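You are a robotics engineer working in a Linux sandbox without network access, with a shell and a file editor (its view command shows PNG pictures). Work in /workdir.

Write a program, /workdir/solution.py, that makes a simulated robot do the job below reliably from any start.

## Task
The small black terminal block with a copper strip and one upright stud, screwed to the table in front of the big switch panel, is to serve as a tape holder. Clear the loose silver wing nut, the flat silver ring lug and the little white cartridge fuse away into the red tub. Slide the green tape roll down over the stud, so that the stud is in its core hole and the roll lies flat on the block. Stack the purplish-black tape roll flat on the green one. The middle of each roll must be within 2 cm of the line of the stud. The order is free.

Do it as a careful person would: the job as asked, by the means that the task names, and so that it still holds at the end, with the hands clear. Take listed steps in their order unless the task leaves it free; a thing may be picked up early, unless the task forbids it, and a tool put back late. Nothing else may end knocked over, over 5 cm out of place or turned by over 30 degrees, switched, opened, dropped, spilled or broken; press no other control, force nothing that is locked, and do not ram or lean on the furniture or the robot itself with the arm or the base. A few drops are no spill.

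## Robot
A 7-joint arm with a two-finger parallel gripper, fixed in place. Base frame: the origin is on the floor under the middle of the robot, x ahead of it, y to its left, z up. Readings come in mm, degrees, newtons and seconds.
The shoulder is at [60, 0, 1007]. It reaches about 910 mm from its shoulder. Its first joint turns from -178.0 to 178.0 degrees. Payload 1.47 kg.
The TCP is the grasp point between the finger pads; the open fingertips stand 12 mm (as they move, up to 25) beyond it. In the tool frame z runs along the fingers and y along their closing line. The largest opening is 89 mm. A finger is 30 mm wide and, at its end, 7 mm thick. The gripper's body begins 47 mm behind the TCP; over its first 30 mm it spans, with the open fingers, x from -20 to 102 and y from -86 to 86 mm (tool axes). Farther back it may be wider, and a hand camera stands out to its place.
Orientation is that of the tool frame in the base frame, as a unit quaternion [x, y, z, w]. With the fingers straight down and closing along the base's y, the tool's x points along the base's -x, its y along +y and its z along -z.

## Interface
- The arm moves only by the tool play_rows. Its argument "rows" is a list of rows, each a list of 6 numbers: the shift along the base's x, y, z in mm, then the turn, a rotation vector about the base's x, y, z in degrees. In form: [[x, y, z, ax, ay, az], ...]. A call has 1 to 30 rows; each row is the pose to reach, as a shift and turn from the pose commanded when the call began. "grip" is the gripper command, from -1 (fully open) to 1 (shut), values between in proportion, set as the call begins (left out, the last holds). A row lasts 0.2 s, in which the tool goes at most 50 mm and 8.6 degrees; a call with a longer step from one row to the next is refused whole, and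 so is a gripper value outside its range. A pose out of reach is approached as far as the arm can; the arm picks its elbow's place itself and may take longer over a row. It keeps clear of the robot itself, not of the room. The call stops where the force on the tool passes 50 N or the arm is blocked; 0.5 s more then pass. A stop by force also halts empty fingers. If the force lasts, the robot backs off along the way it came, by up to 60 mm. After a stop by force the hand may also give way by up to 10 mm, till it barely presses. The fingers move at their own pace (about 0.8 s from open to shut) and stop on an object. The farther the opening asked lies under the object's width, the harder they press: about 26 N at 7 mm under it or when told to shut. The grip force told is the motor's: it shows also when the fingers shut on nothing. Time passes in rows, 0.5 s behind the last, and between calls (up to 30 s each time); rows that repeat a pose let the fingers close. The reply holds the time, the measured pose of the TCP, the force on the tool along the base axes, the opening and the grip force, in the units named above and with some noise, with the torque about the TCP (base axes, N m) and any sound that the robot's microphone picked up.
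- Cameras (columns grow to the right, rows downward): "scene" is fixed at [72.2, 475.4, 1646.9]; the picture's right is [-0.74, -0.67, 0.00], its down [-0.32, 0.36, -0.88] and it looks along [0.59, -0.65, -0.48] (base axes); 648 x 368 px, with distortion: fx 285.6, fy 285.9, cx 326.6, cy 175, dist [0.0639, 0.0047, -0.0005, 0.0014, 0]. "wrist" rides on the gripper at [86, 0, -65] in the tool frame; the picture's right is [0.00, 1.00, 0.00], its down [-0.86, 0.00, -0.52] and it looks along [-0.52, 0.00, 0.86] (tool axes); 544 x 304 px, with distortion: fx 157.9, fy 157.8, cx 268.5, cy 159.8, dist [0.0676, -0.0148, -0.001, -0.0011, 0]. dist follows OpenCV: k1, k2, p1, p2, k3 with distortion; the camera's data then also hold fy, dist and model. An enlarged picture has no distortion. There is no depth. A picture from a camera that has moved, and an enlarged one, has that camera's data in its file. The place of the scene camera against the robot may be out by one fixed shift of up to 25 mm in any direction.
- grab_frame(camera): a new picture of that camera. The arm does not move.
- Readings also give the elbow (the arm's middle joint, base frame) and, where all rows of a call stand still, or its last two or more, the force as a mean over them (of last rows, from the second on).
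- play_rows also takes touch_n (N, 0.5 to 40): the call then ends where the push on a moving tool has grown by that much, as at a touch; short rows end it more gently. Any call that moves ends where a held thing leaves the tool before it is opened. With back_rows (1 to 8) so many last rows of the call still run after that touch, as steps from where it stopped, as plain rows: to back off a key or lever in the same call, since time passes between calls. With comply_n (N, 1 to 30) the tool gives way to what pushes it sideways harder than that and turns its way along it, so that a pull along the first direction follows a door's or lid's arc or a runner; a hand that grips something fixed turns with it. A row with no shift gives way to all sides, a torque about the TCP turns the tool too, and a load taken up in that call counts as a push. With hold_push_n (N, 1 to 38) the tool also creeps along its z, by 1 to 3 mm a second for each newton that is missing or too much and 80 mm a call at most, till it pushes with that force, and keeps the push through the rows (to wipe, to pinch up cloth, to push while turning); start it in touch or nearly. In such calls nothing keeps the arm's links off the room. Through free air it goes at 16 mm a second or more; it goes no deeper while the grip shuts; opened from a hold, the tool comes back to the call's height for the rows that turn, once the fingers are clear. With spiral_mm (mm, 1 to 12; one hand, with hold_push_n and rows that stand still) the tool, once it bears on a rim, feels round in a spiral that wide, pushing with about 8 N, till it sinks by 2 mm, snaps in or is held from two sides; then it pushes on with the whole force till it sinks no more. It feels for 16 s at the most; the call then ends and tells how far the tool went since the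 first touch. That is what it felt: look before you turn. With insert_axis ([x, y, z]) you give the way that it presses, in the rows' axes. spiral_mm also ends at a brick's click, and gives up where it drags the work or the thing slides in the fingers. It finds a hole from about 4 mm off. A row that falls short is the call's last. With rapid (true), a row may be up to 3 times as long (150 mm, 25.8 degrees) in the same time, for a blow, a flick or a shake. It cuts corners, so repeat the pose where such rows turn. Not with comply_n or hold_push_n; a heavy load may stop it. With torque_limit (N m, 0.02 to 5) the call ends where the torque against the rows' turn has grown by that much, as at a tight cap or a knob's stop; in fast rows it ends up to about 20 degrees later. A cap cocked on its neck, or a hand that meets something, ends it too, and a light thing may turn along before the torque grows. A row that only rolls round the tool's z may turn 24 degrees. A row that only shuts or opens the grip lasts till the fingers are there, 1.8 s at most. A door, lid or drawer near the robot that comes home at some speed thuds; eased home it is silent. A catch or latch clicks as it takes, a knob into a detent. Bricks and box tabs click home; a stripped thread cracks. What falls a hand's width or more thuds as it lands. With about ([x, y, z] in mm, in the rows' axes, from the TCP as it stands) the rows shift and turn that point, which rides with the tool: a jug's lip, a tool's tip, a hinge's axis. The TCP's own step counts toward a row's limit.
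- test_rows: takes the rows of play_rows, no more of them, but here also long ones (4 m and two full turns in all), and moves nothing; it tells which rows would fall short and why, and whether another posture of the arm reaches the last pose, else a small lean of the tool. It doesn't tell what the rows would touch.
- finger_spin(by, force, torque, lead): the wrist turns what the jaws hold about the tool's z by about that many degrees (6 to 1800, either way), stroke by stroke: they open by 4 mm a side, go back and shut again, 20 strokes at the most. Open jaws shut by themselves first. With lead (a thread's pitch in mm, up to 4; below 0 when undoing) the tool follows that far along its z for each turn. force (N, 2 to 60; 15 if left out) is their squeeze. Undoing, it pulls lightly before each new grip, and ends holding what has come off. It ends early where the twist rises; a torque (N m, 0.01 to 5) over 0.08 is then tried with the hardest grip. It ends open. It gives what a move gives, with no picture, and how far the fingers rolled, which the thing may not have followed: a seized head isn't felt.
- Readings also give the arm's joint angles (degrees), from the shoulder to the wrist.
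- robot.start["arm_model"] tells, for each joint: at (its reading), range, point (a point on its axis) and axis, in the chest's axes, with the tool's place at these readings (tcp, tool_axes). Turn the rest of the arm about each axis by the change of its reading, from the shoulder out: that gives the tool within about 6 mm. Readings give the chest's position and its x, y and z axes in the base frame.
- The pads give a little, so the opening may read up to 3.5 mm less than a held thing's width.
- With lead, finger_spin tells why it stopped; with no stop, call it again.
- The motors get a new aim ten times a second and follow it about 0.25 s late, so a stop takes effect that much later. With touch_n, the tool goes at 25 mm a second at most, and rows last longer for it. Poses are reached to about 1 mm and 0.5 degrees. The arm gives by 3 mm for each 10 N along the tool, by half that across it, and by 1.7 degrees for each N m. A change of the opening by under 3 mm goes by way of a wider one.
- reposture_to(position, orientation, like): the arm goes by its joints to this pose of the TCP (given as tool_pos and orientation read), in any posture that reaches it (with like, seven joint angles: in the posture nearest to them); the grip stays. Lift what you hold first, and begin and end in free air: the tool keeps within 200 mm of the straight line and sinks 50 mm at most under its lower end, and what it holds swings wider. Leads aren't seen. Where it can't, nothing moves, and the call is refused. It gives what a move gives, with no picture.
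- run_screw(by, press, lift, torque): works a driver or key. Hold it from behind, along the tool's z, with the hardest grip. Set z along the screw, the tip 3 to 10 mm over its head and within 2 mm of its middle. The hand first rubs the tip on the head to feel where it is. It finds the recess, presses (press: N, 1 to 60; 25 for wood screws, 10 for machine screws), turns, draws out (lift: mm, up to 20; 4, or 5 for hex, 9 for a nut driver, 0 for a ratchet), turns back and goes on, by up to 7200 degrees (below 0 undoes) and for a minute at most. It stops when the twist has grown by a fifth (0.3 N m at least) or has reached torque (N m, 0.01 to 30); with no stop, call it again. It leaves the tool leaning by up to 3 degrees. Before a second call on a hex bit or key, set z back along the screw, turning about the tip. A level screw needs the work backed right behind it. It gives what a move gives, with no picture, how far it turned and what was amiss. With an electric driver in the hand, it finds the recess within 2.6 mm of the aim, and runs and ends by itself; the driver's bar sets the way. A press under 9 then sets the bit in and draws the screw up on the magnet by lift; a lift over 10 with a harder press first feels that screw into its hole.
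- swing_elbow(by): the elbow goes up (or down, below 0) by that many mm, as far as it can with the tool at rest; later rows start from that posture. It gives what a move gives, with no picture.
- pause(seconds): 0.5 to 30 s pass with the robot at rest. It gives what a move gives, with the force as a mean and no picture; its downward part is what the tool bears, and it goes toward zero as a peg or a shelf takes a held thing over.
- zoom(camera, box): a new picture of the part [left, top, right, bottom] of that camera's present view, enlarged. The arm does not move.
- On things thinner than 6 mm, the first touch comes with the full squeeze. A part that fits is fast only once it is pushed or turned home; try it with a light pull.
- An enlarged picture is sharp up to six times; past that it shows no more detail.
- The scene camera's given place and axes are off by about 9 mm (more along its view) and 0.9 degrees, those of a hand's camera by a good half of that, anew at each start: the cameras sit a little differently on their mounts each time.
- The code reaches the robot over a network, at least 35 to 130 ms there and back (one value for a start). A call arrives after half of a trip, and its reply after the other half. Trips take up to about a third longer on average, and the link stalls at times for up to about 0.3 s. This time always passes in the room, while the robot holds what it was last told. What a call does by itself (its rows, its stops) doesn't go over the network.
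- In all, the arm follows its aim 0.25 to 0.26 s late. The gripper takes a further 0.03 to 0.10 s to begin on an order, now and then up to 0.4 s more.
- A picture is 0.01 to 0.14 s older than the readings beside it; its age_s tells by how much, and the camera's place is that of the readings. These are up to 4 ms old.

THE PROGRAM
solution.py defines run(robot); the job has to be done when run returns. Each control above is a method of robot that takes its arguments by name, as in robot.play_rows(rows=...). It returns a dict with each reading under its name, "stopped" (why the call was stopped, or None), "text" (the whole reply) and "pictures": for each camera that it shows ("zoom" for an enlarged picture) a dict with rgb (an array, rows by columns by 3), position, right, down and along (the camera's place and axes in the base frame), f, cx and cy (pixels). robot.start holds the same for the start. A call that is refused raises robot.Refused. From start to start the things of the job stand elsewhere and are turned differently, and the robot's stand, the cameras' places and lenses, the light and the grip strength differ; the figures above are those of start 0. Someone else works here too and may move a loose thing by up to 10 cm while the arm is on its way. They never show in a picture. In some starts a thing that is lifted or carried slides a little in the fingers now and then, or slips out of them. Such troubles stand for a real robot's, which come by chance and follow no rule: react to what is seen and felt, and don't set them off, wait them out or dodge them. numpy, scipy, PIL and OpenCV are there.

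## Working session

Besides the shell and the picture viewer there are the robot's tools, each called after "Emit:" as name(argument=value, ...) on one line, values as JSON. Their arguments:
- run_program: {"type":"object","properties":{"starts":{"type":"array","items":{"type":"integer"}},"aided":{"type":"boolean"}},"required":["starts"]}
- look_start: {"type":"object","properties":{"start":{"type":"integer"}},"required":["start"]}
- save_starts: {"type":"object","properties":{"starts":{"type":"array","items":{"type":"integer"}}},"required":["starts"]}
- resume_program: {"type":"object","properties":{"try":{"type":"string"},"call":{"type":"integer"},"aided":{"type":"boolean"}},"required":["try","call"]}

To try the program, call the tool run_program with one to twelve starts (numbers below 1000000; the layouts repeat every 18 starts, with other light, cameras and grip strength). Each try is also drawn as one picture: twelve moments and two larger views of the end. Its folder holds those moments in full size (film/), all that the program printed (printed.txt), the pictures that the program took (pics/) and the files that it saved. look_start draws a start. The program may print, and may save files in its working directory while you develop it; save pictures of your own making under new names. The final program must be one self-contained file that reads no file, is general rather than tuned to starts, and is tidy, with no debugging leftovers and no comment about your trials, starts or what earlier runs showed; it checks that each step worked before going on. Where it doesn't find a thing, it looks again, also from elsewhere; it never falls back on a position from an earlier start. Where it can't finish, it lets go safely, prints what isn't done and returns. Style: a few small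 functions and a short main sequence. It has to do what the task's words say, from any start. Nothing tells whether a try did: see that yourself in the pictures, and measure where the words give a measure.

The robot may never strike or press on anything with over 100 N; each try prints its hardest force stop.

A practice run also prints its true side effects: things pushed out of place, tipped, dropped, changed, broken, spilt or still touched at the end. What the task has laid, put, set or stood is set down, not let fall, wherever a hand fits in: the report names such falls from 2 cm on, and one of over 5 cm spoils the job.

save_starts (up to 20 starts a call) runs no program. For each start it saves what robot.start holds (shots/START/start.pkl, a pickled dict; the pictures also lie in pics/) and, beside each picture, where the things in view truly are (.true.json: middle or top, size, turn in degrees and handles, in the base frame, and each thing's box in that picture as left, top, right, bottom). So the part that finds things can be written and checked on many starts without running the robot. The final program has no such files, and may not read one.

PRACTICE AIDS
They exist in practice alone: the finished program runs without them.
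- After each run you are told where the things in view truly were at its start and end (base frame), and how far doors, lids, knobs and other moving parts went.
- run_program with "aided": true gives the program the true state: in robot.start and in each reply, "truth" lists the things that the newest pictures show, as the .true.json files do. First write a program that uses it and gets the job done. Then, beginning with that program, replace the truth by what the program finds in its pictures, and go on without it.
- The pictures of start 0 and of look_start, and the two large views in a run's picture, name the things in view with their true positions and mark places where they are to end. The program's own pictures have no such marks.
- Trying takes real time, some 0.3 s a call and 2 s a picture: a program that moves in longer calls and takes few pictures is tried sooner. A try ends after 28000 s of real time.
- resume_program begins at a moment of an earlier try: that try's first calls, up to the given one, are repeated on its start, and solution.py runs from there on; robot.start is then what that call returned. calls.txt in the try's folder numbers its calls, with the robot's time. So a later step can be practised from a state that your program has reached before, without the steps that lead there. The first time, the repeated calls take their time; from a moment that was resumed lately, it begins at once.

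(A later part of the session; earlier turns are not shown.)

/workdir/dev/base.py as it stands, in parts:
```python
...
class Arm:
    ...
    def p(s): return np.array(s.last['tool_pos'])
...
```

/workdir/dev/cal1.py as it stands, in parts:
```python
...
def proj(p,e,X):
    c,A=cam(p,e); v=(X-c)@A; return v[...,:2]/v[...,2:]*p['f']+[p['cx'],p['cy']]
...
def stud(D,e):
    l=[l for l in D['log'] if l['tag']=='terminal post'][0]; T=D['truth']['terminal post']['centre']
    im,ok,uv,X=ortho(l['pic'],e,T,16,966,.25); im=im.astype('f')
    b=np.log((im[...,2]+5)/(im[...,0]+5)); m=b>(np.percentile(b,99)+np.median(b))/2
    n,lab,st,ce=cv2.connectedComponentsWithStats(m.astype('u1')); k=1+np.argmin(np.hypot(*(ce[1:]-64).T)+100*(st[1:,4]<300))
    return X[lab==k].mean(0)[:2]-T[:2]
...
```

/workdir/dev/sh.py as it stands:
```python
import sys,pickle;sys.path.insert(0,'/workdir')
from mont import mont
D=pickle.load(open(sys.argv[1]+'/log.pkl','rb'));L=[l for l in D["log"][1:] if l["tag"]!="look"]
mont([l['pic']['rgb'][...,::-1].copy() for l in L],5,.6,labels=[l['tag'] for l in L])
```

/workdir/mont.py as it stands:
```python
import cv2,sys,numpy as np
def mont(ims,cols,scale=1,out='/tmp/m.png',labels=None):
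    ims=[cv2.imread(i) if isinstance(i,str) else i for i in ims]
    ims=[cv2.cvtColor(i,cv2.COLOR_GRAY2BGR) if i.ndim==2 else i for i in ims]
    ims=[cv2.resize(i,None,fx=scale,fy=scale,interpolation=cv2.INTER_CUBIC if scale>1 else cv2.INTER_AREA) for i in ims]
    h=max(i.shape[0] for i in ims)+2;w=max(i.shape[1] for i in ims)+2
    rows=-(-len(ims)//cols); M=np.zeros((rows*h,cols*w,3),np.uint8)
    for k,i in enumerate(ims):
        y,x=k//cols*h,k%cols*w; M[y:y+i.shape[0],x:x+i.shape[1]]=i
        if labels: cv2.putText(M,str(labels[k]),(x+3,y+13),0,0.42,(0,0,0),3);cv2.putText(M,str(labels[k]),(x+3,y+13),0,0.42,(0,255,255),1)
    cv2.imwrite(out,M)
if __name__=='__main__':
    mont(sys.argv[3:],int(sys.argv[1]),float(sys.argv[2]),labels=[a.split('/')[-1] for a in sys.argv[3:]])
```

```bash
cd /workdir; grep ">>>\|left the" runs/009_start0/printed.txt | cut -c1-260; cd dev; python3 sh.py ../runs/009_start0
```

```text
>>> ring lug shift 12 pitch 0 rise 0 shut 0 push 0 | z 0.2 0.0 0.0 w 10.1 25.7 10.1 False [581.0, -188.0, 943.0] 60.0 [580.0, -189.0, 974.0] 59.0 1
go [ 588.1 -177.6 1000.4] [586.3, -177.3, 978.5] [-15.9, 16.1, -3.2, 94.7, 0.9, 69.3, -79.5] w 0.0 20.5 F [-0.3, -0.4, 0.2] stopped in row 3: the held thing left the tool; the commanded pose is now the measured one []
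>>> ring lug shift 12 pitch 0 rise 1.5 shut 0 push 0 | z 0.2 2.3 2.8 w 0.0 19.9 0.0 False [581.0, -188.0, 943.0] 60.0 [581.0, -188.0, 943.0] 62.0 0
>>> ring lug shift 12 pitch 0 rise 0 shut 0 push 5 | z 0.2 0.0 -0.2 w 9.9 25.9 9.9 False [581.0, -188.0, 943.0] 62.0 [580.0, -188.0, 970.0] 62.0 0
>>> ring lug shift 12 pitch 0 rise 0 shut 5 push 0 | z 0.4 0.0 0.1 w 10.2 16.5 10.2 False [582.0, -189.0, 943.0] 62.0 [584.0, -188.0, 974.0] 62.0 1
go [ 574.4 -201.2  993.9] [614.4, -201.4, 1023.2] [-15.0, 23.3, -6.5, 77.2, 2.5, 79.8, -83.7] w 0.0 19.5 F [0.4, -0.6, -0.2] stopped in row 2: the held thing left the tool; the commanded pose is now the measured one []
>>> ring lug shift -13 pitch 0 rise 0 shut 0 push 0 | z 0.0 0.0 0.3 w 17.9 25.5 0.0 False [580.0, -189.0, 943.0] 62.0 [615.0, -194.0, 943.0] 46.0 0
go [ 607.3 -203.7  997.1] [605.3, -203.7, 974.1] [-16.0, 21.7, -5.7, 87.6, 2.5, 70.6, -70.3] w 0.0 21.6 F [-0.1, -0.4, 1.0] stopped in row 3: the held thing left the tool; the commanded pose is now the measured one []
>>> ring lug shift -13 pitch 0 rise 1.5 shut 0 push 0 | z 0.1 0.7 1.2 w 0.0 20.1 0.0 False [615.0, -194.0, 943.0] 48.0 [615.0, -194.0, 943.0] 47.0 0
>>> ring lug shift 28 pitch 0 rise 0 shut 0 push 0 | z -0.1 0.0 -0.1 w 6.2 25.0 6.2 False [615.0, -194.0, 943.0] 47.0 [614.0, -194.0, 972.0] 48.0 1
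>>> ring lug shift 12 pitch 20 rise 0 shut 0 push 0 | z 0.3 0.0 0.0 w 10.1 26.1 10.1 False [616.0, -194.0, 943.0] 47.0 [616.0, -195.0, 973.0] 47.0 1
go [ 609.2 -201.5 1000.8] [608.5, -199.7, 978.4] [-19.2, 17.4, -8.8, 96.0, 24.9, 63.6, -85.4] w 0.1 20.3 F [0.6, 0.1, -0.6] stopped in row 3: the held thing left the tool; the commanded pose is now the measured one []
>>> ring lug shift -13 pitch 20 rise 0 shut 0 push 0 | z -0.1 0.0 2.2 w 0.1 20.3 0.1 False [617.0, -193.0, 943.0] 47.0 [620.0, -193.0, 943.0] 46.0 0
>>> ring lug shift 17 pitch 20 rise 0 shut 0 push 0 | z 0.4 0.0 -0.1 w 6.0 24.7 6.0 False [627.0, -199.0, 943.0] 48.0 [625.0, -200.0, 973.0] 47.0 0
>>> wing nut shift 25 pitch 0 rise 1.5 shut 0 push 0 | z 0.2 1.1 -0.1 w 2.6 22.8 2.6 False [495.0, -14.0, 949.0] 114.0 [497.0, -13.0, 980.0] 114.0 0
>>> wing nut shift 23 pitch 0 rise 1.5 shut 0 push 0 | z 0.2 2.0 0.0 w 2.8 22.8 2.8 False [493.0, -15.0, 949.0] 114.0 [493.0, -15.0, 979.0] 114.0 0
>>> wing nut shift 23 pitch 0 rise 0 shut 0 push 0 | z 0.2 0.0 0.0 w 2.8 22.7 2.8 False [492.0, -15.0, 949.0] 114.0 [493.0, -15.0, 979.0] 114.0 1
>>> wing nut shift 0 pitch 0 rise 1.5 shut 0 push 0 | z -0.1 1.3 0.0 w 16.5 25.4 16.5 False [491.0, -15.0, 949.0] 114.0 [491.0, -14.0, 980.0] 114.0 0
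>>> wing nut shift 0 pitch 20 rise 1.5 shut 0 push 0 | z 0.1 0.9 0.0 w 16.6 26.1 16.6 False [492.0, -17.0, 949.0] 116.0 [492.0, -16.0, 980.0] 116.0 0
```

View /tmp/m.png

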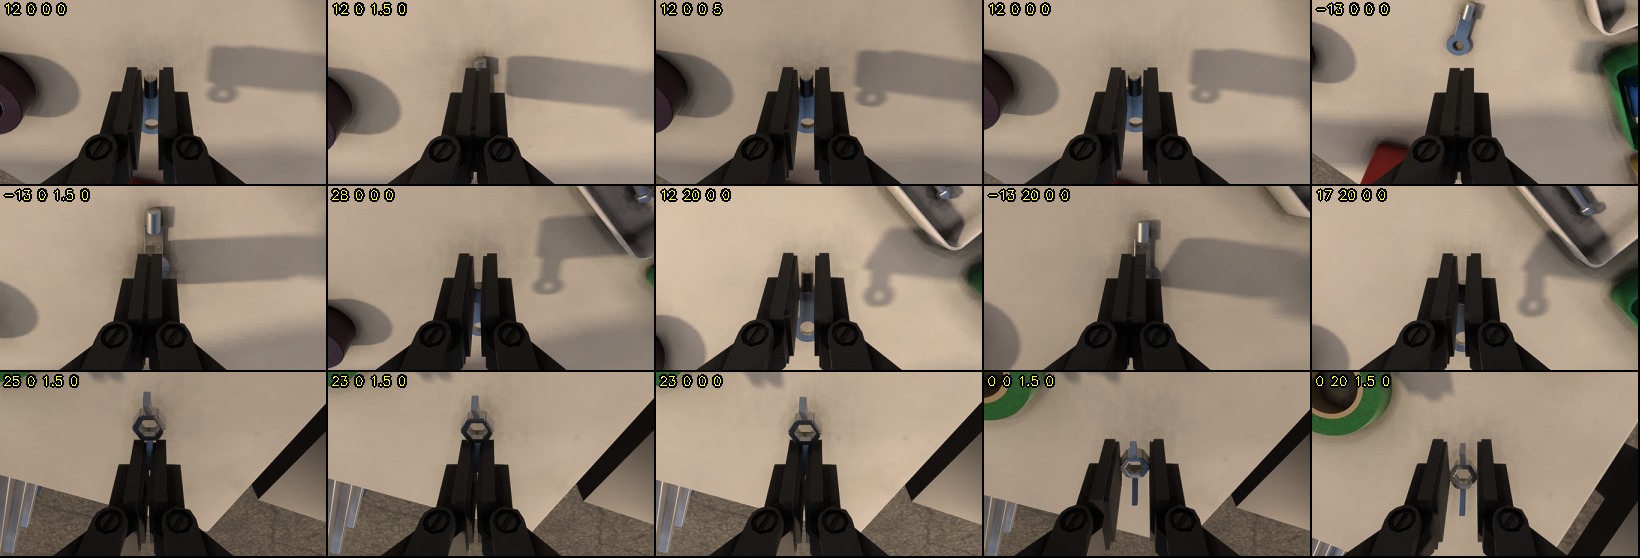

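```bash
cd /workdir/dev; cat > mean.py <<'E'
from cal1 import *
E=pickle.load(open('E.pkl','rb'))
out=[]
for n,z,h in [('wing nut',953,30),('ring lug',943,30),('cartridge fuse',944,30),('terminal post',950,60),('dead cell tub',985,60),('insulating tape',959,45),('tape roll',960,45)]:
    A=[]
    for f,(e,sh) in E.items():
        D=pickle.load(open(f,'rb')); t=D['truth'][n]; l=[l for l in D['log'] if l['tag']==n][0]; p=l['pic']; p['position']=p['position']-sh
        g=np.linspace(-h,h,241); u,v=np.meshgrid(g,g); a=np.radians(t['yaw']+90*(n=='dead cell tub'))
        X=np.stack([t['centre'][0]+u*np.cos(a)-v*np.sin(a),t['centre'][1]+u*np.sin(a)+v*np.cos(a),np.full(u.shape,z)],-1)
        uv=proj(p,e,X).astype('f'); im=np.log(cv2.remap(p['rgb'],uv[...,0],uv[...,1],cv2.INTER_CUBIC)+12.)
        ring=np.hypot(u,v)>h*.9; im-=np.median(im[ring],0); A.append(im)
    A=np.array(A); m=A.mean(0); rgb=np.clip(np.exp(m)*202-12,0,255)
    out.append(rgb[...,::-1].astype('u1'))
    print(n); 
    for y in (120,): print(' x:',[(round(g[k]),tuple(int(c) for c in rgb[y,k])) for k in range(4,241,12)])
    print(' y:',[(round(g[k],1),tuple(int(c) for c in rgb[k,120])) for k in (range(120,160,4) if h==30 else range(120,241,10))])
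    if n=='wing nut': print(' wing y:',[(round(g[k],1),tuple(int(c) for c in rgb[k,180])) for k in range(120,160,3)])
mont(out,4,1.3)
E
python3 mean.py
```

```text
wing nut
 x: [(-29, (187, 188, 187)), (-26, (185, 185, 184)), (-23, (176, 176, 176)), (-20, (132, 135, 136)), (-17, (119, 128, 143)), (-14, (114, 125, 140)), (-11, (110, 120, 134)), (-8, (103, 112, 126)), (-5, (85, 103, 140)), (-2, (12, 12, 13)), (1, (12, 12, 13)), (4, (36, 42, 55)), (7, (93, 106, 130)), (10, (109, 117, 130)), (13, (113, 122, 136)), (16, (114, 123, 138)), (19, (135, 138, 140)), (22, (176, 176, 175)), (25, (179, 179, 178)), (28, (186, 186, 186))]
 y: [(np.float64(0.0), (12, 12, 13)), (np.float64(1.0), (12, 12, 13)), (np.float64(2.0), (12, 13, 13)), (np.float64(3.0), (11, 12, 14)), (np.float64(4.0), (16, 20, 28)), (np.float64(5.0), (85, 101, 133)), (np.float64(6.0), (95, 115, 157)), (np.float64(7.0), (109, 126, 160)), (np.float64(8.0), (105, 108, 118)), (np.float64(9.0), (110, 111, 114))]
 wing y: [(np.float64(0.0), (114, 122, 136)), (np.float64(0.8), (117, 122, 132)), (np.float64(1.5), (138, 142, 145)), (np.float64(2.2), (138, 139, 138)), (np.float64(3.0), (142, 141, 139)), (np.float64(3.8), (134, 134, 132)), (np.float64(4.5), (125, 124, 122)), (np.float64(5.2), (132, 132, 131)), (np.float64(6.0), (140, 141, 140)), (np.float64(6.8), (143, 144, 144)), (np.float64(7.5), (136, 137, 138)), (np.float64(8.2), (135, 136, 137)), (np.float64(9.0), (138, 140, 141)), (np.float64(9.8), (143, 145, 147))]
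ring lug
 x: [(-29, (185, 185, 184)), (-26, (175, 174, 172)), (-23, (116, 121, 133)), (-20, (93, 110, 143)), (-17, (69, 69, 70)), (-14, (121, 120, 113)), (-11, (72, 72, 71)), (-8, (94, 111, 142)), (-5, (93, 110, 142)), (-2, (93, 110, 143)), (1, (93, 110, 142)), (4, (91, 107, 137)), (7, (83, 98, 127)), (10, (79, 92, 116)), (13, (100, 116, 146)), (16, (101, 117, 146)), (19, (100, 116, 145)), (22, (106, 116, 136)), (25, (122, 122, 123)), (28, (149, 148, 148))]
 y: [(np.float64(0.0), (93, 110, 143)), (np.float64(1.0), (93, 110, 143)), (np.float64(2.0), (93, 110, 142)), (np.float64(3.0), (94, 110, 143)), (np.float64(4.0), (93, 109, 139)), (np.float64(5.0), (103, 113, 133)), (np.float64(6.0), (119, 121, 124)), (np.float64(7.0), (146, 145, 142)), (np.float64(8.0), (162, 161, 158)), (np.float64(9.0), (170, 169, 165))]
cartridge fuse
 x: [(-29, (151, 153, 156)), (-26, (130, 131, 134)), (-23, (103, 103, 107)), (-20, (105, 116, 139)), (-17, (89, 106, 141)), (-14, (88, 105, 142)), (-11, (187, 191, 207)), (-8, (208, 210, 223)), (-5, (212, 214, 228)), (-2, (211, 214, 227)), (1, (212, 214, 227)), (4, (212, 214, 227)), (7, (207, 210, 223)), (10, (198, 201, 214)), (13, (104, 119, 151)), (16, (86, 103, 141)), (19, (100, 114, 146)), (22, (97, 98, 101)), (25, (118, 120, 122)), (28, (139, 140, 141))]
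 y: [(np.float64(0.0), (212, 214, 227)), (np.float64(1.0), (195, 197, 210)), (np.float64(2.0), (175, 178, 191)), (np.float64(3.0), (136, 140, 151)), (np.float64(4.0), (66, 67, 71)), (np.float64(5.0), (82, 82, 84)), (np.float64(6.0), (102, 102, 102)), (np.float64(7.0), (123, 123, 123)), (np.float64(8.0), (140, 139, 139)), (np.float64(9.0), (151, 151, 150))]
terminal post
 x: [(-58, (189, 189, 189)), (-52, (173, 171, 170)), (-46, (145, 143, 139)), (-40, (102, 76, 59)), (-34, (99, 73, 52)), (-28, (97, 71, 51)), (-22, (95, 70, 50)), (-16, (93, 69, 50)), (-10, (84, 61, 43)), (-4, (79, 80, 96)), (2, (77, 95, 135)), (8, (78, 57, 42)), (14, (84, 63, 47)), (20, (86, 65, 49)), (26, (85, 65, 50)), (32, (84, 65, 50)), (38, (84, 64, 50)), (44, (74, 77, 88)), (50, (166, 164, 161)), (56, (186, 185, 184))]
 y: [(np.float64(0.0), (78, 96, 137)), (np.float64(5.0), (59, 51, 47)), (np.float64(10.0), (54, 44, 39)), (np.float64(15.0), (21, 23, 29)), (np.float64(20.0), (24, 26, 34)), (np.float64(25.0), (47, 47, 51)), (np.float64(30.0), (75, 76, 82)), (np.float64(35.0), (185, 185, 183)), (np.float64(40.0), (189, 189, 188)), (np.float64(45.0), (190, 190, 189)), (np.float64(50.0), (191, 191, 191)), (np.float64(55.0), (189, 189, 189)), (np.float64(60.0), (146, 147, 148))]
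dead cell tub
 x: [(-58, (145, 141, 137)), (-52, (208, 198, 194)), (-46, (178, 169, 165)), (-40, (128, 34, 38)), (-34, (82, 17, 17)), (-28, (57, 19, 23)), (-22, (80, 24, 29)), (-16, (74, 23, 29)), (-10, (76, 24, 31)), (-4, (78, 24, 32)), (2, (77, 24, 31)), (8, (77, 23, 29)), (14, (74, 22, 29)), (20, (74, 22, 27)), (26, (66, 20, 24)), (32, (50, 15, 15)), (38, (143, 34, 32)), (44, (139, 135, 134)), (50, (184, 179, 179)), (56, (165, 162, 160))]
 y: [(np.float64(0.0), (77, 24, 32)), (np.float64(5.0), (77, 23, 31)), (np.float64(10.0), (74, 21, 27)), (np.float64(15.0), (51, 14, 16)), (np.float64(20.0), (90, 17, 17)), (np.float64(25.0), (139, 82, 84)), (np.float64(30.0), (139, 135, 135)), (np.float64(35.0), (177, 172, 172)), (np.float64(40.0), (184, 180, 180)), (np.float64(45.0), (195, 193, 191)), (np.float64(50.0), (168, 168, 167)), (np.float64(55.0), (171, 172, 171)), (np.float64(60.0), (170, 172, 171))]
insulating tape
 x: [(-44, (182, 183, 183)), (-39, (172, 172, 171)), (-34, (140, 139, 137)), (-30, (55, 112, 68)), (-26, (54, 116, 69)), (-21, (72, 115, 73)), (-16, (52, 44, 33)), (-12, (28, 27, 25)), (-8, (53, 51, 48)), (-3, (60, 57, 54)), (2, (61, 58, 54)), (6, (62, 58, 54)), (10, (41, 39, 36)), (15, (34, 32, 27)), (20, (169, 155, 129)), (24, (51, 113, 65)), (28, (52, 112, 67)), (33, (92, 93, 96)), (38, (135, 136, 139)), (42, (163, 164, 168))]
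 y: [(np.float64(0.0), (62, 59, 55)), (np.float64(3.8), (60, 58, 53)), (np.float64(7.5), (57, 54, 50)), (np.float64(11.2), (38, 36, 34)), (np.float64(15.0), (37, 35, 32)), (np.float64(18.8), (168, 148, 126)), (np.float64(22.5), (55, 115, 70)), (np.float64(26.2), (58, 114, 72)), (np.float64(30.0), (58, 111, 70)), (np.float64(33.8), (107, 108, 110)), (np.float64(37.5), (128, 131, 133)), (np.float64(41.2), (144, 147, 151)), (np.float64(45.0), (160, 163, 166))]
tape roll
 x: [(-44, (183, 184, 185)), (-39, (172, 172, 174)), (-34, (145, 145, 145)), (-30, (99, 94, 99)), (-26, (62, 45, 62)), (-21, (64, 47, 64)), (-16, (56, 55, 56)), (-12, (29, 28, 29)), (-8, (46, 45, 49)), (-3, (48, 47, 51)), (2, (48, 48, 52)), (6, (48, 47, 51)), (10, (31, 31, 34)), (15, (24, 23, 25)), (20, (64, 49, 65)), (24, (62, 45, 62)), (28, (63, 46, 62)), (33, (107, 107, 109)), (38, (167, 167, 167)), (42, (186, 186, 186))]
 y: [(np.float64(0.0), (49, 48, 52)), (np.float64(3.8), (48, 47, 51)), (np.float64(7.5), (45, 44, 49)), (np.float64(11.2), (32, 31, 34)), (np.float64(15.0), (22, 22, 23)), (np.float64(18.8), (65, 48, 63)), (np.float64(22.5), (66, 50, 67)), (np.float64(26.2), (68, 52, 69)), (np.float64(30.0), (90, 84, 91)), (np.float64(33.8), (132, 132, 132)), (np.float64(37.5), (162, 162, 162)), (np.float64(41.2), (175, 175, 175)), (np.float64(45.0), (198, 198, 197))]
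```

View /tmp/m.png

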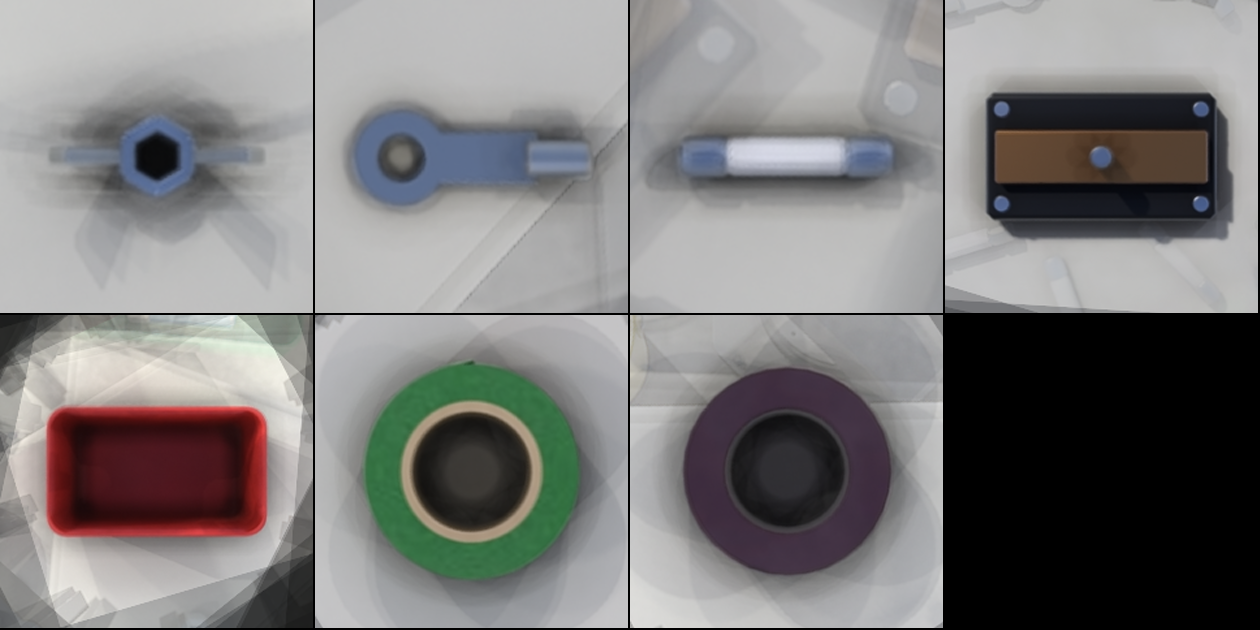

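```bash
cd /workdir/dev; cat > main.py <<'E'
"""Clears three loose parts into the red tub and stacks two tape rolls over the terminal stud.

Lengths are in mm and angles in degrees. Everything is found with the wrist camera, by matching
drawings of the things against pictures that are redrawn as seen from straight above.
"""
from collections import namedtuple
from itertools import product

import cv2
import numpy as np
from scipy.optimize import least_squares
from scipy.spatial.transform import Rotation

SHOULDER = np.array([60., 0., 1007.])
TABLE_GUESS = 940.                      # refined when the camera is calibrated
PANEL_GAP, PANEL_HEIGHT = 115., 105.    # the switch panel stands behind the block
CARRY, CLOSE, WIDE = 62., 190., 340.    # heights over the table: fingertips in transit, camera near and far
TRIES = 6


class Setback(Exception):
    """A step went wrong in a way that another try may cure."""


# ---------------------------------------------------------------- the things

def box(length, width, corner=0., at=0.):
    """Shapes are functions that give the signed distance from their edge."""
    def distance(x, y):
        a, b = abs(x - at) - length / 2 + corner, abs(y) - width / 2 + corner
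        return np.hypot(a.clip(0), b.clip(0)) + np.maximum(a, b).clip(None, 0) - corner
    return distance


def disc(diameter, at=0.):
    return box(diameter, diameter, diameter / 2, at)


def hexagon(flats):
    return lambda x, y: np.maximum(abs(x), abs(x) / 2 + abs(y) * .866) - flats / 2


TABLE, SHADE, BLACK, WHITE = (170, 170, 170), (85, 85, 85), (22, 22, 24), (212, 214, 227)
SILVER, COPPER, RED = (92, 110, 145), (92, 68, 50), (90, 20, 25)
GREEN, CARD, PURPLE = (55, 115, 70), (168, 150, 128), (63, 46, 63)
LIGHT, BLUENESS, REDNESS, GREENNESS = (1 / 3, 1 / 3, 1 / 3), (-1, 0, 1), (1, -1, 0), (-.5, 1, -.5)

# size: length, width, height; face: height of the drawing; period: turn after which it looks the same;
# sure: least score of a true match; drawing: shapes and colours, painted in that order
Thing = namedtuple('Thing', 'name size face period sure tones drawing')
LUG = Thing('ring lug', (45, 18, 6), 3, 360, .6, (BLUENESS,),
            ((disc(18.4, -13.3), SILVER), (box(19, 9.6, at=3), SILVER), (box(11, 6, at=17), SILVER),
             (disc(9, -13.3), SHADE)))
FUSE = Thing('fuse', (40, 7, 7), 4, 180, .6, (BLUENESS, LIGHT),
             ((box(43, 10.5, 3), SHADE), (box(40, 6.6, 1.5), SILVER), (box(22.6, 5.6), WHITE)))
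NUT = Thing('wing nut', (42, 16, 18), 11, 180, .6, (BLUENESS, LIGHT),
            ((hexagon(14.4), SILVER), (hexagon(8.4), BLACK)))
TUB = Thing('tub', (85, 50, 45), 45, 180, .7, (REDNESS,), ((box(85, 50, 7), RED),))
BLOCK = Thing('terminal block', (90, 50, 10), 9, 180, .6, (BLUENESS, LIGHT),
              ((box(90, 50, 3), BLACK), (box(83, 20), COPPER), (disc(8), SILVER)))
STUD = Thing('stud', (8, 8, 26), 26, 1, .5, ((0, 0, 1),), ((disc(8), WHITE),))
GREEN_ROLL = Thing('green roll', (62, 62, 19), 19, 1, .65, (GREENNESS,),
                   ((disc(62), GREEN), (disc(40.6), CARD), (disc(34.4), SHADE)))
PURPLE_ROLL = Thing('purple roll', (60, 60, 20), 20, 1, .65, (GREENNESS, LIGHT),
                    ((disc(60), PURPLE), (disc(35.4), (40, 40, 42))))

Place = namedtuple('Place', 'score xy angle')
Picture = namedtuple('Picture', 'rgb position axes f centre aim')


# ---------------------------------------------------------------- geometry

def wrap(angle):
    return (angle + 180) % 360 - 180


def direction(angle):
    return np.stack([np.cos(np.radians(angle)), np.sin(np.radians(angle))], -1)


def azimuth(point):
    return np.degrees(np.arctan2(point[..., 1] - SHOULDER[1], point[..., 0] - SHOULDER[0]))


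def in_frame(points, place):
    """The x and y of points along and across a thing that lies at that place."""
    offset = points[..., :2] - place.xy
    return offset @ direction(place.angle), offset @ direction(place.angle + 90)


def attitude(heading, pitch=0., roll=0.):
    """Fingers down with the camera towards heading; pitch swings the fingertips that way."""
    angles = np.stack(np.broadcast_arrays(heading, -pitch, 180 + roll), -1)
    return Rotation.from_euler('ZYX', angles, degrees=True)


def in_reach(position, rotation):
    """Whether the arm gets its wrist to where this pose of the tool needs it."""
    axis = rotation.apply([0, 0, 1])
    wrist = position - 247 * axis - SHOULDER
    along = (wrist * axis).sum(-1)
    across = np.linalg.norm(np.cross(wrist, axis), axis=-1)
    return np.hypot(along, across - 76) < 632


# ---------------------------------------------------------------- pictures

def project(picture, mount, points):
    """Pixels of points; mount is the camera's shift and turn from its nominal seat."""
    axes = picture.axes @ Rotation.from_rotvec(mount[3:], degrees=True).as_matrix()
    rays = (points - picture.position - picture.axes @ mount[:3]) @ axes
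    return rays[..., :2] / rays[..., 2:] * picture.f + picture.centre


def top_view(picture, mount, place, z, half, pixel):
    """The level z round a place as seen from above, and the x and y of each pixel."""
    along, across = (np.arange(-round(h / pixel), round(h / pixel) + 1) * pixel for h in half)
    xy = place.xy + along[None, :, None] * direction(place.angle) + across[:, None, None] * direction(place.angle + 90)
    pixels = project(picture, mount, np.dstack([xy, np.full(xy.shape[:2], z)])).astype('f')
    return cv2.remap(picture.rgb, pixels, None, cv2.INTER_LINEAR, borderMode=cv2.BORDER_REPLICATE), xy


def tone(rgb, mix):
    """A mix of log colours, in which light and colour cast are only an offset."""
    return (np.log(rgb + 12.) @ mix).astype('f')


def draw(thing, angle, pixel, radius, margin):
    """The thing's drawing on bare table, and weights that cover it and a margin round it."""
    steps = np.arange(-round(radius / pixel), round(radius / pixel) + 1) * pixel
    x, y = in_frame(np.dstack(np.meshgrid(steps, steps)), Place(0, 0, angle))
    rgb, near = np.full(x.shape + (3,), TABLE, float), False
    for shape, colour in thing.drawing:
        distance = shape(x, y)
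        rgb += np.clip(.5 - distance / max(pixel, .8), 0, 1)[..., None] * (colour - rgb)
        near = near | (distance < margin)
    return rgb, (near / near.sum()).astype('f')


def correlation(image, pattern, weights):
    """Weighted normalised correlation, damped where the image has far less contrast than the pattern."""
    def mean(values, kernel):
        return cv2.matchTemplate(values, kernel, cv2.TM_CCORR)
    pattern = pattern - (pattern * weights).sum()
    contrast = (pattern ** 2 * weights).sum()
    spread = (mean(image ** 2, weights) - mean(image, weights) ** 2).clip(0)
    return mean(image, pattern * weights) / np.sqrt(contrast * (spread + contrast / 16))


def match(picture, mount, thing, z, around, half, pixel, turns):
    """The best few places of the thing within half (along, across) of a place, turned from it by one of turns."""
    margin = 2 + thing.size[1] / 12
    radius = np.hypot(*thing.size[:2]) / 2 + margin
    rgb, xy = top_view(picture, mount, around, z, np.add(half, radius), pixel)
    images = [tone(rgb, mix) for mix in thing.tones]
    scores = []
    for turn in turns:
        drawing, weights = draw(thing, turn, pixel, radius, margin)
        scores.append(np.mean([correlation(image, tone(drawing, mix), weights)
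                               for image, mix in zip(images, thing.tones)], 0))
    best, turn, edge = np.max(scores, 0), np.argmax(scores, 0), len(weights) // 2
    peaks = np.argwhere(best == cv2.dilate(best, np.ones((21, 21))))
    peaks = sorted(map(tuple, peaks), key=lambda peak: -best[peak])[:4]
    return [Place(best[peak], xy[peak[0] + edge, peak[1] + edge], around.angle + turns[turn[peak]]) for peak in peaks]


def spot(picture, mount, thing, z, half):
    """Rough places of the thing in a picture."""
    aim = Place(0, picture.aim, azimuth(picture.aim))
    return match(picture, mount, thing, z, aim, half, 1. if thing.size[1] < 20 else 2., range(0, thing.period, 15))


def refine(picture, mount, thing, z, place):
    turns = np.arange(-10, 11, 2) if thing.period > 1 else [0]
    return match(picture, mount, thing, z, place, (3, 3), .35 if thing.size[1] < 20 else .6, turns)[0]
E
cat > ev2.py <<'E'
import pickle,glob,sys,time,numpy as np
sys.path.insert(0,'/workdir')
from main import *
np.set_printoptions(precision=2,suppress=True,linewidth=220)
E=pickle.load(open('E.pkl','rb'))
TN={LUG:'ring lug',FUSE:'cartridge fuse',NUT:'wing nut',TUB:'dead cell tub',BLOCK:'terminal post',GREEN_ROLL:'insulating tape',PURPLE_ROLL:'tape roll'}
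def pic(l,sh,aim):
    p=l['pic']; return Picture(p['rgb'],p['position']-sh,np.array([p['right'],p['down'],p['along']]).T,p['f'],np.array([p['cx'],p['cy']]),np.array(aim[:2],float))
DS=[(f,pickle.load(open(f,'rb')),e,sh) for f,(e,sh) in E.items()]
if __name__=='__main__':
  for th,n in TN.items():
    if sys.argv[1:] and n not in sys.argv[1:]: continue
    R=[];F=[];t0=time.time()
    for f,D,e,sh in DS:
        T=D['truth'][n]; fa=(-1,'')
        for l in D['log']:
            if l['tag'] not in TN.values(): continue
            p=pic(l,sh,D['truth'][l['tag']]['centre']); z=940+th.face
            for k,c in enumerate(spot(p,e,th,z,(50,90))[:2]):
                r=refine(p,e,th,z,c); d=r.xy-T['centre'][:2]
                if l['tag']==n and k==0: R.append([r.score,c.score,*d,wrap((r.angle-T['yaw']-90*(th is TUB))*360/th.period)*th.period/360])
                elif np.hypot(*d)>th.size[0]*.7: fa=max(fa,(r.score,l['tag']))
        F.append(fa)
    print(n,round(time.time()-t0)); print(np.array(R).T); print(' false',[(round(float(a),2),b[:6]) for a,b in sorted(F)[::-1][:6]])
E
python3 ev2.py
```

```text
ring lug 12
[[ 0.88  0.91  0.92  0.91  0.85  0.91  0.88  0.87  0.84  0.88  0.92  0.9 ]
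 [ 0.84  0.73  0.84  0.88  0.77  0.91  0.86  0.74  0.78  0.88  0.9   0.82]
 [ 0.23 -0.42  0.26 -0.41  0.29  0.    0.56  0.49  0.59  0.08  0.64  0.05]
 [-0.59 -0.51 -0.61 -0.28  0.2   0.    0.83 -1.1  -0.44  0.49 -0.2  -0.52]
 [-0.84 -0.19  1.46 -1.02 -1.57  0.05 -1.33  0.85  2.35 -0.1  -0.13  1.36]]
 false [(0.54, 'dead c'), (0.54, 'wing n'), (0.54, 'wing n'), (0.53, 'dead c'), (0.53, 'dead c'), (0.51, 'insula')]
cartridge fuse 13
[[  0.79   0.75   0.69   0.75   0.62   0.56   0.52   0.74   0.36   0.74   0.59   0.75]
 [  0.79   0.61   0.64   0.57   0.59   0.57   0.45   0.73   0.34   0.58   0.6    0.76]
 [  0.51   0.22   1.18   0.26   0.28  -0.13   0.53  -0.24 -19.93  -0.29   0.04   0.33]
 [ -0.16   0.04  -0.58  -0.42  -0.67  -0.32   0.47  -0.48 -54.48  -0.4   -0.35  -0.11]
 [ -0.68   0.37   0.72   1.08  -1.31   0.92  -0.64  -1.26  17.73  -1.1    0.23  -0.52]]
 false [(0.47, 'dead c'), (0.43, 'dead c'), (0.41, 'dead c'), (0.41, 'dead c'), (0.41, 'dead c'), (0.41, 'dead c')]
wing nut 13
[[  0.87   0.82   0.83   0.83   0.79   0.83   0.77   0.83   0.81   0.82   0.83   0.79]
 [  0.87   0.82   0.83   0.84   0.79   0.81   0.76   0.83   0.8    0.83   0.83   0.78]
 [  0.35   0.     0.57   0.24   0.    -0.15   0.72  -0.77   0.     0.27   0.     0.24]
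 [ -0.01   0.    -0.44  -0.25   0.     0.32   0.25  -0.64   0.    -0.23   0.    -0.43]
 [ 60.16  -3.52  62.13 -62.42 -59.6  -56.19  64.02  62.75 -57.08  57.63 -60.22 -61.91]]
 false [(0.71, 'ring l'), (0.65, 'ring l'), (0.64, 'ring l'), (0.61, 'ring l'), (0.6, 'ring l'), (0.56, 'ring l')]
dead cell tub 9
[[ 0.89  0.88  0.9   0.91  0.85  0.9   0.86  0.9   0.89  0.89  0.91  0.92]
 [ 0.86  0.88  0.85  0.8   0.82  0.87  0.83  0.82  0.8   0.88  0.8   0.9 ]
 [ 0.    0.    0.52  0.57  0.   -0.55  0.   -0.43  0.    0.    0.    0.  ]
 [ 0.    0.   -1.01  0.19  0.    0.25  0.    0.42  0.    0.    0.    0.  ]
 [ 0.41  1.18  1.29 -0.74 -0.08  0.64  0.77 -0.82 -1.41 -0.15  0.27 -0.52]]
 false [(0.35, 'ring l'), (0.34, 'tape r'), (0.32, 'tape r'), (0.31, 'wing n'), (0.28, 'dead c'), (0.27, 'wing n')]
terminal post 20
[[ 0.84  0.82  0.84  0.84  0.82  0.84  0.83  0.83  0.81  0.82  0.83  0.82]
 [ 0.84  0.76  0.8   0.84  0.82  0.85  0.82  0.82  0.8   0.82  0.83  0.82]
 [ 0.    0.04  0.    0.    0.    0.    0.6   0.01  0.6   0.    0.   -0.6 ]
 [ 0.   -0.6   0.   -0.6   0.    0.   -0.6  -0.85 -0.    0.   -0.6  -0.6 ]
 [ 0.    0.21 -0.25  0.    0.38  0.    0.    0.69  0.   -0.46  0.    0.  ]]
 false [(0.33, 'tape r'), (0.31, 'dead c'), (0.31, 'dead c'), (0.3, 'dead c'), (0.3, 'dead c'), (0.29, 'dead c')]
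insulating tape 1
[[ 0.96  0.95  0.96  0.95  0.95  0.95  0.95  0.95  0.95  0.95  0.95  0.95]
 [ 0.96  0.95  0.94  0.96  0.94  0.95  0.95  0.96  0.96  0.96  0.96  0.96]
 [ 0.6   0.6   0.43  0.    0.19  0.    0.6   0.    0.    0.    0.    0.6 ]
 [-0.03  0.04 -0.42  0.   -0.83  0.   -0.02  0.    0.    0.    0.   -0.05]
 [ 0.38 -0.46  0.26  0.27 -0.01 -0.31  0.48 -0.24  0.13  0.28  0.11  0.41]]
 false [(0.28, 'tape r'), (0.26, 'tape r'), (0.25, 'tape r'), (0.24, 'ring l'), (0.2, 'cartri'), (0.19, 'wing n')]
tape roll 2
[[ 0.9   0.86  0.9   0.89  0.75  0.87  0.86  0.82  0.86  0.87  0.87  0.89]
 [ 0.9   0.87  0.9   0.9   0.74  0.87  0.86  0.82  0.86  0.87  0.88  0.89]
 [ 0.57  0.    0.    0.58  0.63 -0.48  0.81 -0.6   0.57 -0.58  0.03  0.58]
 [-0.19  0.    0.   -0.16 -0.78  0.36  0.26 -0.07 -0.19  0.17 -0.6  -0.15]
 [ 0.23  0.33  0.45 -0.34 -0.17 -0.41 -0.19 -0.35 -0.23 -0.35  0.1   0.24]]
 false [(0.54, 'dead c'), (0.53, 'wing n'), (0.52, 'dead c'), (0.51, 'dead c'), (0.51, 'dead c'), (0.5, 'dead c')]
```

```bash
cd /workdir/dev; cat > ev3.py <<'E'
from ev2 import *
import main
def grow(shape,d): return lambda x,y: shape(x,y)+d
V={}
M=2+7/12
for nm,ol,ow,col,bw,cw,mg,tones in [('a',43,10.5,SHADE,5.6,6.6,M,(BLUENESS,LIGHT)),('b',42,9,SHADE,5.6,6.6,1,(BLUENESS,LIGHT)),('c',42,9.5,(70,70,70),5.6,6.6,0,(BLUENESS,LIGHT)),('d',43,10,(70,70,70),5,6,0,(BLUENESS,LIGHT)),('e',43,10,(70,70,70),5,6,0,((-.5,0,1),)),('f',43,10,(70,70,70),5,6,0,(BLUENESS,LIGHT,LIGHT)),('g',43,10,(70,70,70),5,6,0,((0,0,1),(1,0,0))),('h',43,10,(70,70,70),5,6,0,((0,0,1),BLUENESS))]:
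    th=FUSE._replace(tones=tones,drawing=((box(ol,ow,3),col),(box(40,cw,1.5),SILVER),(box(22.6,bw),WHITE)))
    od=main.draw.__dict__.get('o',main.draw)
    def dr(t,a,p,r,m,mg=mg,od=od): return od(t,a,p,r,mg)
    dr.o=od; main.draw=dr
    R=[];F=[];n='cartridge fuse'
    for f,D,e,sh in DS:
        T=D['truth'][n]; fa=(-1,'')
        for l in D['log']:
            if l['tag'] not in TN.values(): continue
            p=pic(l,sh,D['truth'][l['tag']]['centre']); z=940+th.face
            for k,c in enumerate(spot(p,e,th,z,(50,90))[:2]):
                r=refine(p,e,th,z,c); d=r.xy-T['centre'][:2]
                if l['tag']==n and k==0: R.append([r.score,c.score,np.hypot(*d)])
                elif np.hypot(*d)>th.size[0]*.7: fa=max(fa,(r.score,l['tag']))
        F.append(fa)
    print(nm); print(np.array(R).T); print(' false',[(round(float(a),2),b[:6]) for a,b in sorted(F)[::-1][:6]])
E
python3 ev3.py
```

```text
a
[[ 0.79  0.75  0.69  0.75  0.62  0.56  0.52  0.74  0.36  0.74  0.59  0.75]
 [ 0.79  0.61  0.64  0.57  0.59  0.57  0.45  0.73  0.34  0.58  0.6   0.76]
 [ 0.54  0.22  1.32  0.49  0.73  0.35  0.71  0.54 58.01  0.49  0.35  0.35]]
 false [(0.47, 'dead c'), (0.43, 'dead c'), (0.41, 'dead c'), (0.41, 'dead c'), (0.41, 'dead c'), (0.41, 'dead c')]
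b
[[ 0.79  0.74  0.64  0.7   0.54  0.55  0.61  0.71  0.43  0.75  0.59  0.69]
 [ 0.78  0.59  0.6   0.56  0.54  0.55  0.56  0.71  0.44  0.56  0.6   0.69]
 [ 0.54  0.22  1.34  0.49  0.7   0.    1.01  0.35 57.34  0.49  0.35  0.49]]
 false [(0.5, 'dead c'), (0.46, 'termin'), (0.46, 'termin'), (0.46, 'cartri'), (0.45, 'ring l'), (0.45, 'termin')]
c
[[ 0.83  0.75  0.75  0.77  0.63  0.66  0.69  0.73  0.48  0.75  0.7   0.76]
 [ 0.82  0.6   0.7   0.61  0.63  0.65  0.66  0.73  0.52  0.57  0.69  0.76]
 [ 0.54  0.22  1.34  0.35  0.35  0.67  0.71  0.54 58.47  0.49  0.62  0.49]]
 false [(0.51, 'termin'), (0.5, 'termin'), (0.5, 'termin'), (0.5, 'termin'), (0.5, 'termin'), (0.5, 'termin')]
d
[[0.8  0.74 0.72 0.75 0.61 0.65 0.67 0.71 0.54 0.74 0.67 0.73]
 [0.8  0.59 0.67 0.6  0.61 0.64 0.6  0.71 0.43 0.55 0.67 0.73]
 [0.54 0.22 1.34 0.35 0.35 0.67 0.71 0.54 0.49 0.49 0.62 0.35]]
 false [(0.49, 'ring l'), (0.46, 'dead c'), (0.45, 'dead c'), (0.42, 'ring l'), (0.42, 'insula'), (0.42, 'cartri')]
e
[[ 0.82  0.76  0.77  0.66  0.59  0.77  0.7   0.72  0.64  0.65  0.71  0.76]
 [ 0.81  0.72  0.7   0.55  0.6   0.76  0.64  0.72  0.56  0.59  0.73  0.76]
 [ 0.54 52.28  1.34  5.42  0.45  0.67  1.12  0.22  0.52 79.11  0.97  0.37]]
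 false [(0.76, 'cartri'), (0.68, 'dead c'), (0.65, 'cartri'), (0.63, 'ring l'), (0.63, 'cartri'), (0.59, 'wing n')]
f
[[0.79 0.72 0.71 0.73 0.58 0.65 0.64 0.7  0.54 0.72 0.65 0.71]
 [0.79 0.6  0.67 0.6  0.58 0.66 0.59 0.69 0.45 0.55 0.66 0.72]
 [0.54 0.22 1.34 0.35 0.35 1.   0.71 0.49 0.67 0.78 0.97 0.35]]
 false [(0.48, 'ring l'), (0.48, 'dead c'), (0.46, 'dead c'), (0.45, 'insula'), (0.45, 'dead c'), (0.45, 'insula')]
g
[[ 0.78  0.7   0.69  0.72  0.57  0.7   0.62  0.67  0.58  0.64  0.67  0.71]
 [ 0.78  0.62  0.66  0.62  0.57  0.69  0.58  0.67  0.53  0.59  0.66  0.72]
 [ 0.72  0.53  1.34  0.37  1.14  1.32  1.12  0.35  1.28 74.53  1.34  0.62]]
 false [(0.65, 'wing n'), (0.62, 'cartri'), (0.61, 'cartri'), (0.58, 'ring l'), (0.57, 'cartri'), (0.57, 'cartri')]
h
[[0.82 0.75 0.73 0.76 0.62 0.67 0.68 0.72 0.56 0.74 0.68 0.74]
 [0.8  0.59 0.68 0.58 0.62 0.66 0.61 0.72 0.43 0.54 0.68 0.75]
 [0.54 0.22 1.34 0.35 0.35 0.35 0.79 0.54 0.49 0.49 0.62 0.35]]
 false [(0.48, 'ring l'), (0.46, 'dead c'), (0.44, 'dead c'), (0.43, 'dead c'), (0.43, 'dead c'), (0.42, 'dead c')]
```

```bash
cd /workdir/dev; cat > v5.py <<'E'
from ev2 import *
from mont import mont
out=[]
for n in ('cartridge fuse','wing nut'):
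  for f,D,e,sh in DS:
    T=D['truth'][n]; l=[l for l in D['log'] if l['tag']==n][0]; p=pic(l,sh,T['centre'])
    rgb,xy=top_view(p,e,Place(0,np.array(T['centre'][:2]),T['yaw']),944 if n[0]=='c' else 953,(27,12),.25)
    b=tone(rgb,BLUENESS); b=np.clip((b-np.median(b))*300+80,0,255).astype('u1')
    out.append(np.vstack([rgb[...,::-1],np.dstack([b]*3)]))
mont(out,6,1.1)
E
python3 v5.py
```

```text
(no output)
```

View /tmp/m.png

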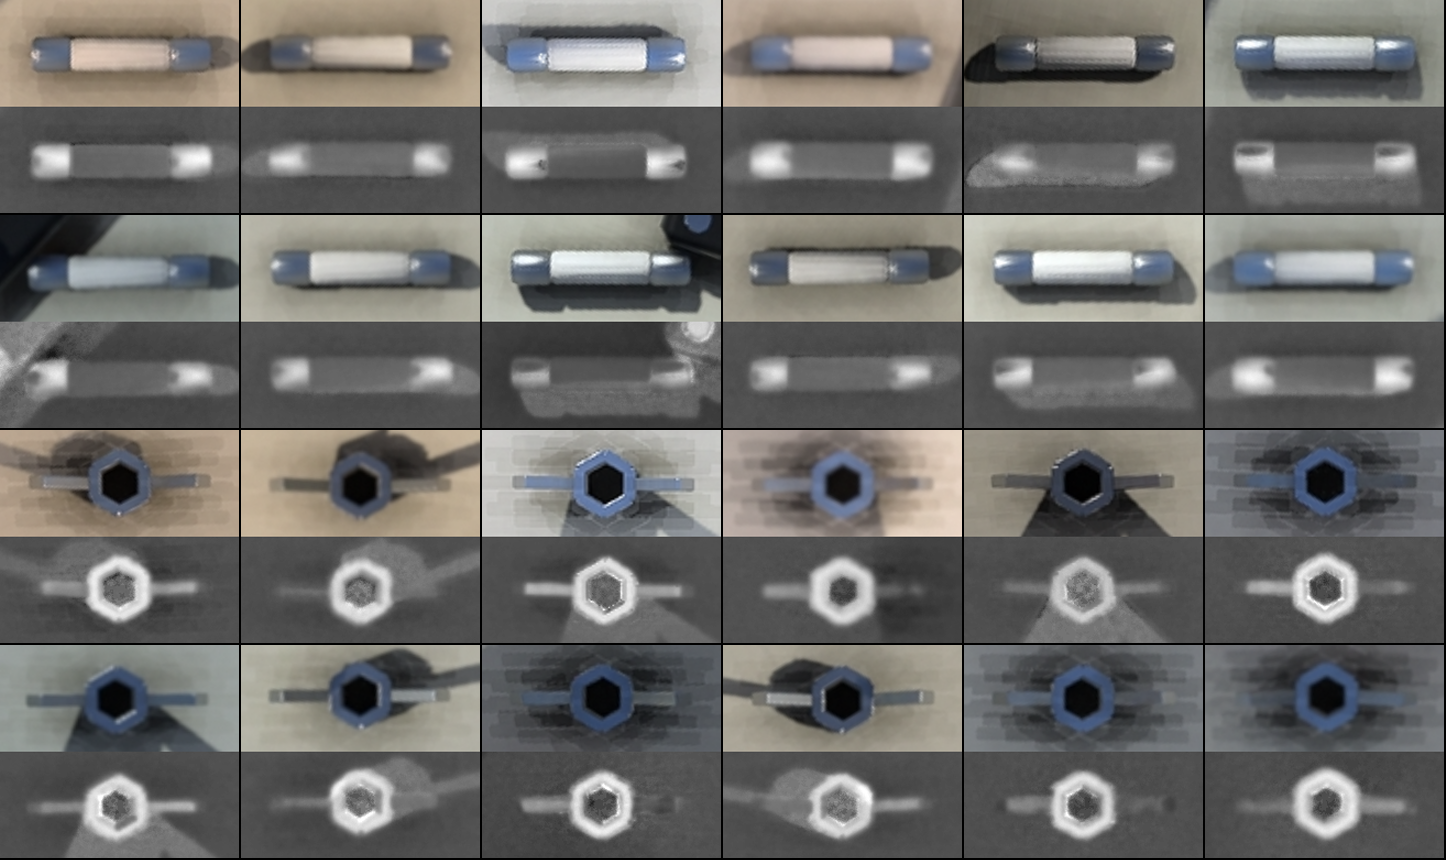

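```bash
cd /workdir/dev; cat > ev4.py <<'E'
from ev2 import *
import main
def mk(sig,w0,ground):
  def draw(thing, angle, pixel, radius, margin):
    steps = np.arange(-round(radius / pixel), round(radius / pixel) + 1) * pixel
    x, y = in_frame(np.dstack(np.meshgrid(steps, steps)), Place(0, 0, angle))
    rgb, near = np.full(x.shape + (3,), ground, float), 99
    for shape, colour in thing.drawing:
        distance = shape(x, y)
        rgb += np.clip(.5 - distance / max(pixel, .8), 0, 1)[..., None] * (colour - rgb)
        near = np.minimum(near,distance)
    w=np.where(near<0,1,w0*(near<sig))
    return rgb, (w / w.sum()).astype('f')
  return draw
if __name__=='__main__':
 for sig,w0,g,cw,bw,tones in [(2.5,.25,110,6,6,(BLUENESS,LIGHT)),(2.5,.1,110,6,6,(BLUENESS,LIGHT)),(2.5,.5,110,6,6,(BLUENESS,LIGHT)),(2.5,.25,90,6,5,(BLUENESS,LIGHT)),(2.5,.25,100,5,5,(BLUENESS,(0,0,1),(1,0,0)))]:
    th=FUSE._replace(tones=tones,drawing=((box(39,cw,1.5),SILVER),(box(22.6,bw),WHITE)))
    main.draw=mk(sig,w0,g)
    R=[];F=[];n='cartridge fuse'
    for f,D,e,sh in DS:
        T=D['truth'][n]; fa=(-1,'')
        for l in D['log']:
            if l['tag'] not in TN.values(): continue
            p=pic(l,sh,D['truth'][l['tag']]['centre']); z=940+th.face
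            for k,c in enumerate(match(p,e,th,z,Place(0,p.aim,0),(50,50),1.25,range(0,180,10))[:2]):
                r=refine(p,e,th,z,c); d=r.xy-T['centre'][:2]
                if l['tag']==n and k==0: R.append([r.score,c.score,np.hypot(*d)])
                elif np.hypot(*d)>th.size[0]*.7: fa=max(fa,(r.score,l['tag']))
        F.append(fa)
    print(sig,w0,g,cw,bw); print(np.array(R).T); print(' false',[(round(float(a),2),b[:6]) for a,b in sorted(F)[::-1][:6]])
 for f,D,e,sh in DS:
    n='wing nut';T=D['truth'][n]; l=[l for l in D['log'] if l['tag']==n][0]; p=pic(l,sh,T['centre'])
    o=[]
    for a in (0,60,120):
        rgb,xy=top_view(p,e,Place(0,np.array(T['centre'][:2]),T['yaw']+a),954,(19,4),.5); b=tone(rgb,BLUENESS)
        s=0
        for w in (b[:,:19],b[:,-19:]):
            w=w.mean(1); s+=w[6:11].mean()-max(w[:3].mean(),w[-3:].mean())
        o.append(s)
    print(np.array(o))
E
python3 ev4.py
```

```text
2.5 0.25 110 6 6
[[ 0.88  0.83  0.81  0.84  0.7   0.67  0.78  0.82  0.69  0.83  0.77  0.82]
 [ 0.8   0.79  0.8   0.85  0.66  0.66  0.75  0.8   0.69  0.77  0.7   0.82]
 [ 0.76  0.49  1.58  0.35  0.49 55.61  0.52  0.57 57.77  0.7   0.7   0.49]]
 false [(0.74, 'termin'), (0.73, 'termin'), (0.72, 'termin'), (0.72, 'termin'), (0.72, 'termin'), (0.72, 'termin')]
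2.5 0.1 110 6 6
[[ 0.88  0.84  0.83  0.86  0.72  0.77  0.81  0.84  0.79  0.84  0.78  0.84]
 [ 0.81  0.8   0.82  0.86  0.68  0.77  0.8   0.83  0.79  0.78  0.72  0.83]
 [ 0.52  0.49  1.58  0.35  0.99 55.8  48.48  0.57 57.77  0.7   0.7   0.35]]
 false [(0.84, 'termin'), (0.83, 'termin'), (0.83, 'termin'), (0.83, 'termin'), (0.82, 'termin'), (0.82, 'termin')]
2.5 0.5 110 6 6
[[ 0.87  0.81  0.78  0.82  0.67  0.67  0.75  0.8   0.59  0.81  0.74  0.8 ]
 [ 0.78  0.78  0.77  0.83  0.64  0.67  0.72  0.78  0.58  0.74  0.68  0.8 ]
 [ 0.76  0.35  1.58  0.35  0.49  0.7   0.52  0.78 58.3   0.7   0.7   0.49]]
 false [(0.63, 'termin'), (0.62, 'termin'), (0.62, 'termin'), (0.62, 'termin'), (0.62, 'termin'), (0.62, 'termin')]
2.5 0.25 90 6 5
[[ 0.84  0.78  0.77  0.81  0.67  0.67  0.74  0.78  0.59  0.78  0.74  0.79]
 [ 0.78  0.76  0.78  0.83  0.66  0.67  0.72  0.78  0.6   0.73  0.68  0.8 ]
 [ 0.76  0.35  1.58  0.35  0.78  0.83  0.84  0.49 57.77  0.7   0.7   0.49]]
 false [(0.63, 'termin'), (0.62, 'termin'), (0.62, 'termin'), (0.62, 'termin'), (0.62, 'termin'), (0.62, 'termin')]
2.5 0.25 100 5 5
[[0.86 0.82 0.8  0.82 0.69 0.7  0.77 0.8  0.62 0.82 0.78 0.81]
 [0.81 0.8  0.79 0.83 0.67 0.7  0.74 0.8  0.61 0.77 0.72 0.8 ]
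 [0.76 0.49 1.78 0.49 0.49 1.18 0.84 0.57 0.7  0.7  1.24 0.7 ]]
 false [(0.67, 'termin'), (0.65, 'termin'), (0.65, 'termin'), (0.65, 'termin'), (0.64, 'termin'), (0.64, 'termin')]
[ 0.3  -0.01 -0.01]
[ 0.04  0.   -0.02]
[ 0.45 -0.   -0.01]
[ 0.25 -0.01 -0.02]
[ 0.21 -0.03 -0.  ]
[ 0.3  -0.   -0.01]
[ 0.36 -0.01 -0.  ]
[ 0.06 -0.   -0.05]
[ 0.2  -0.   -0.01]
[ 0.21 -0.02 -0.  ]
[ 0.16 -0.   -0.  ]
[ 0.27  0.   -0.  ]
```

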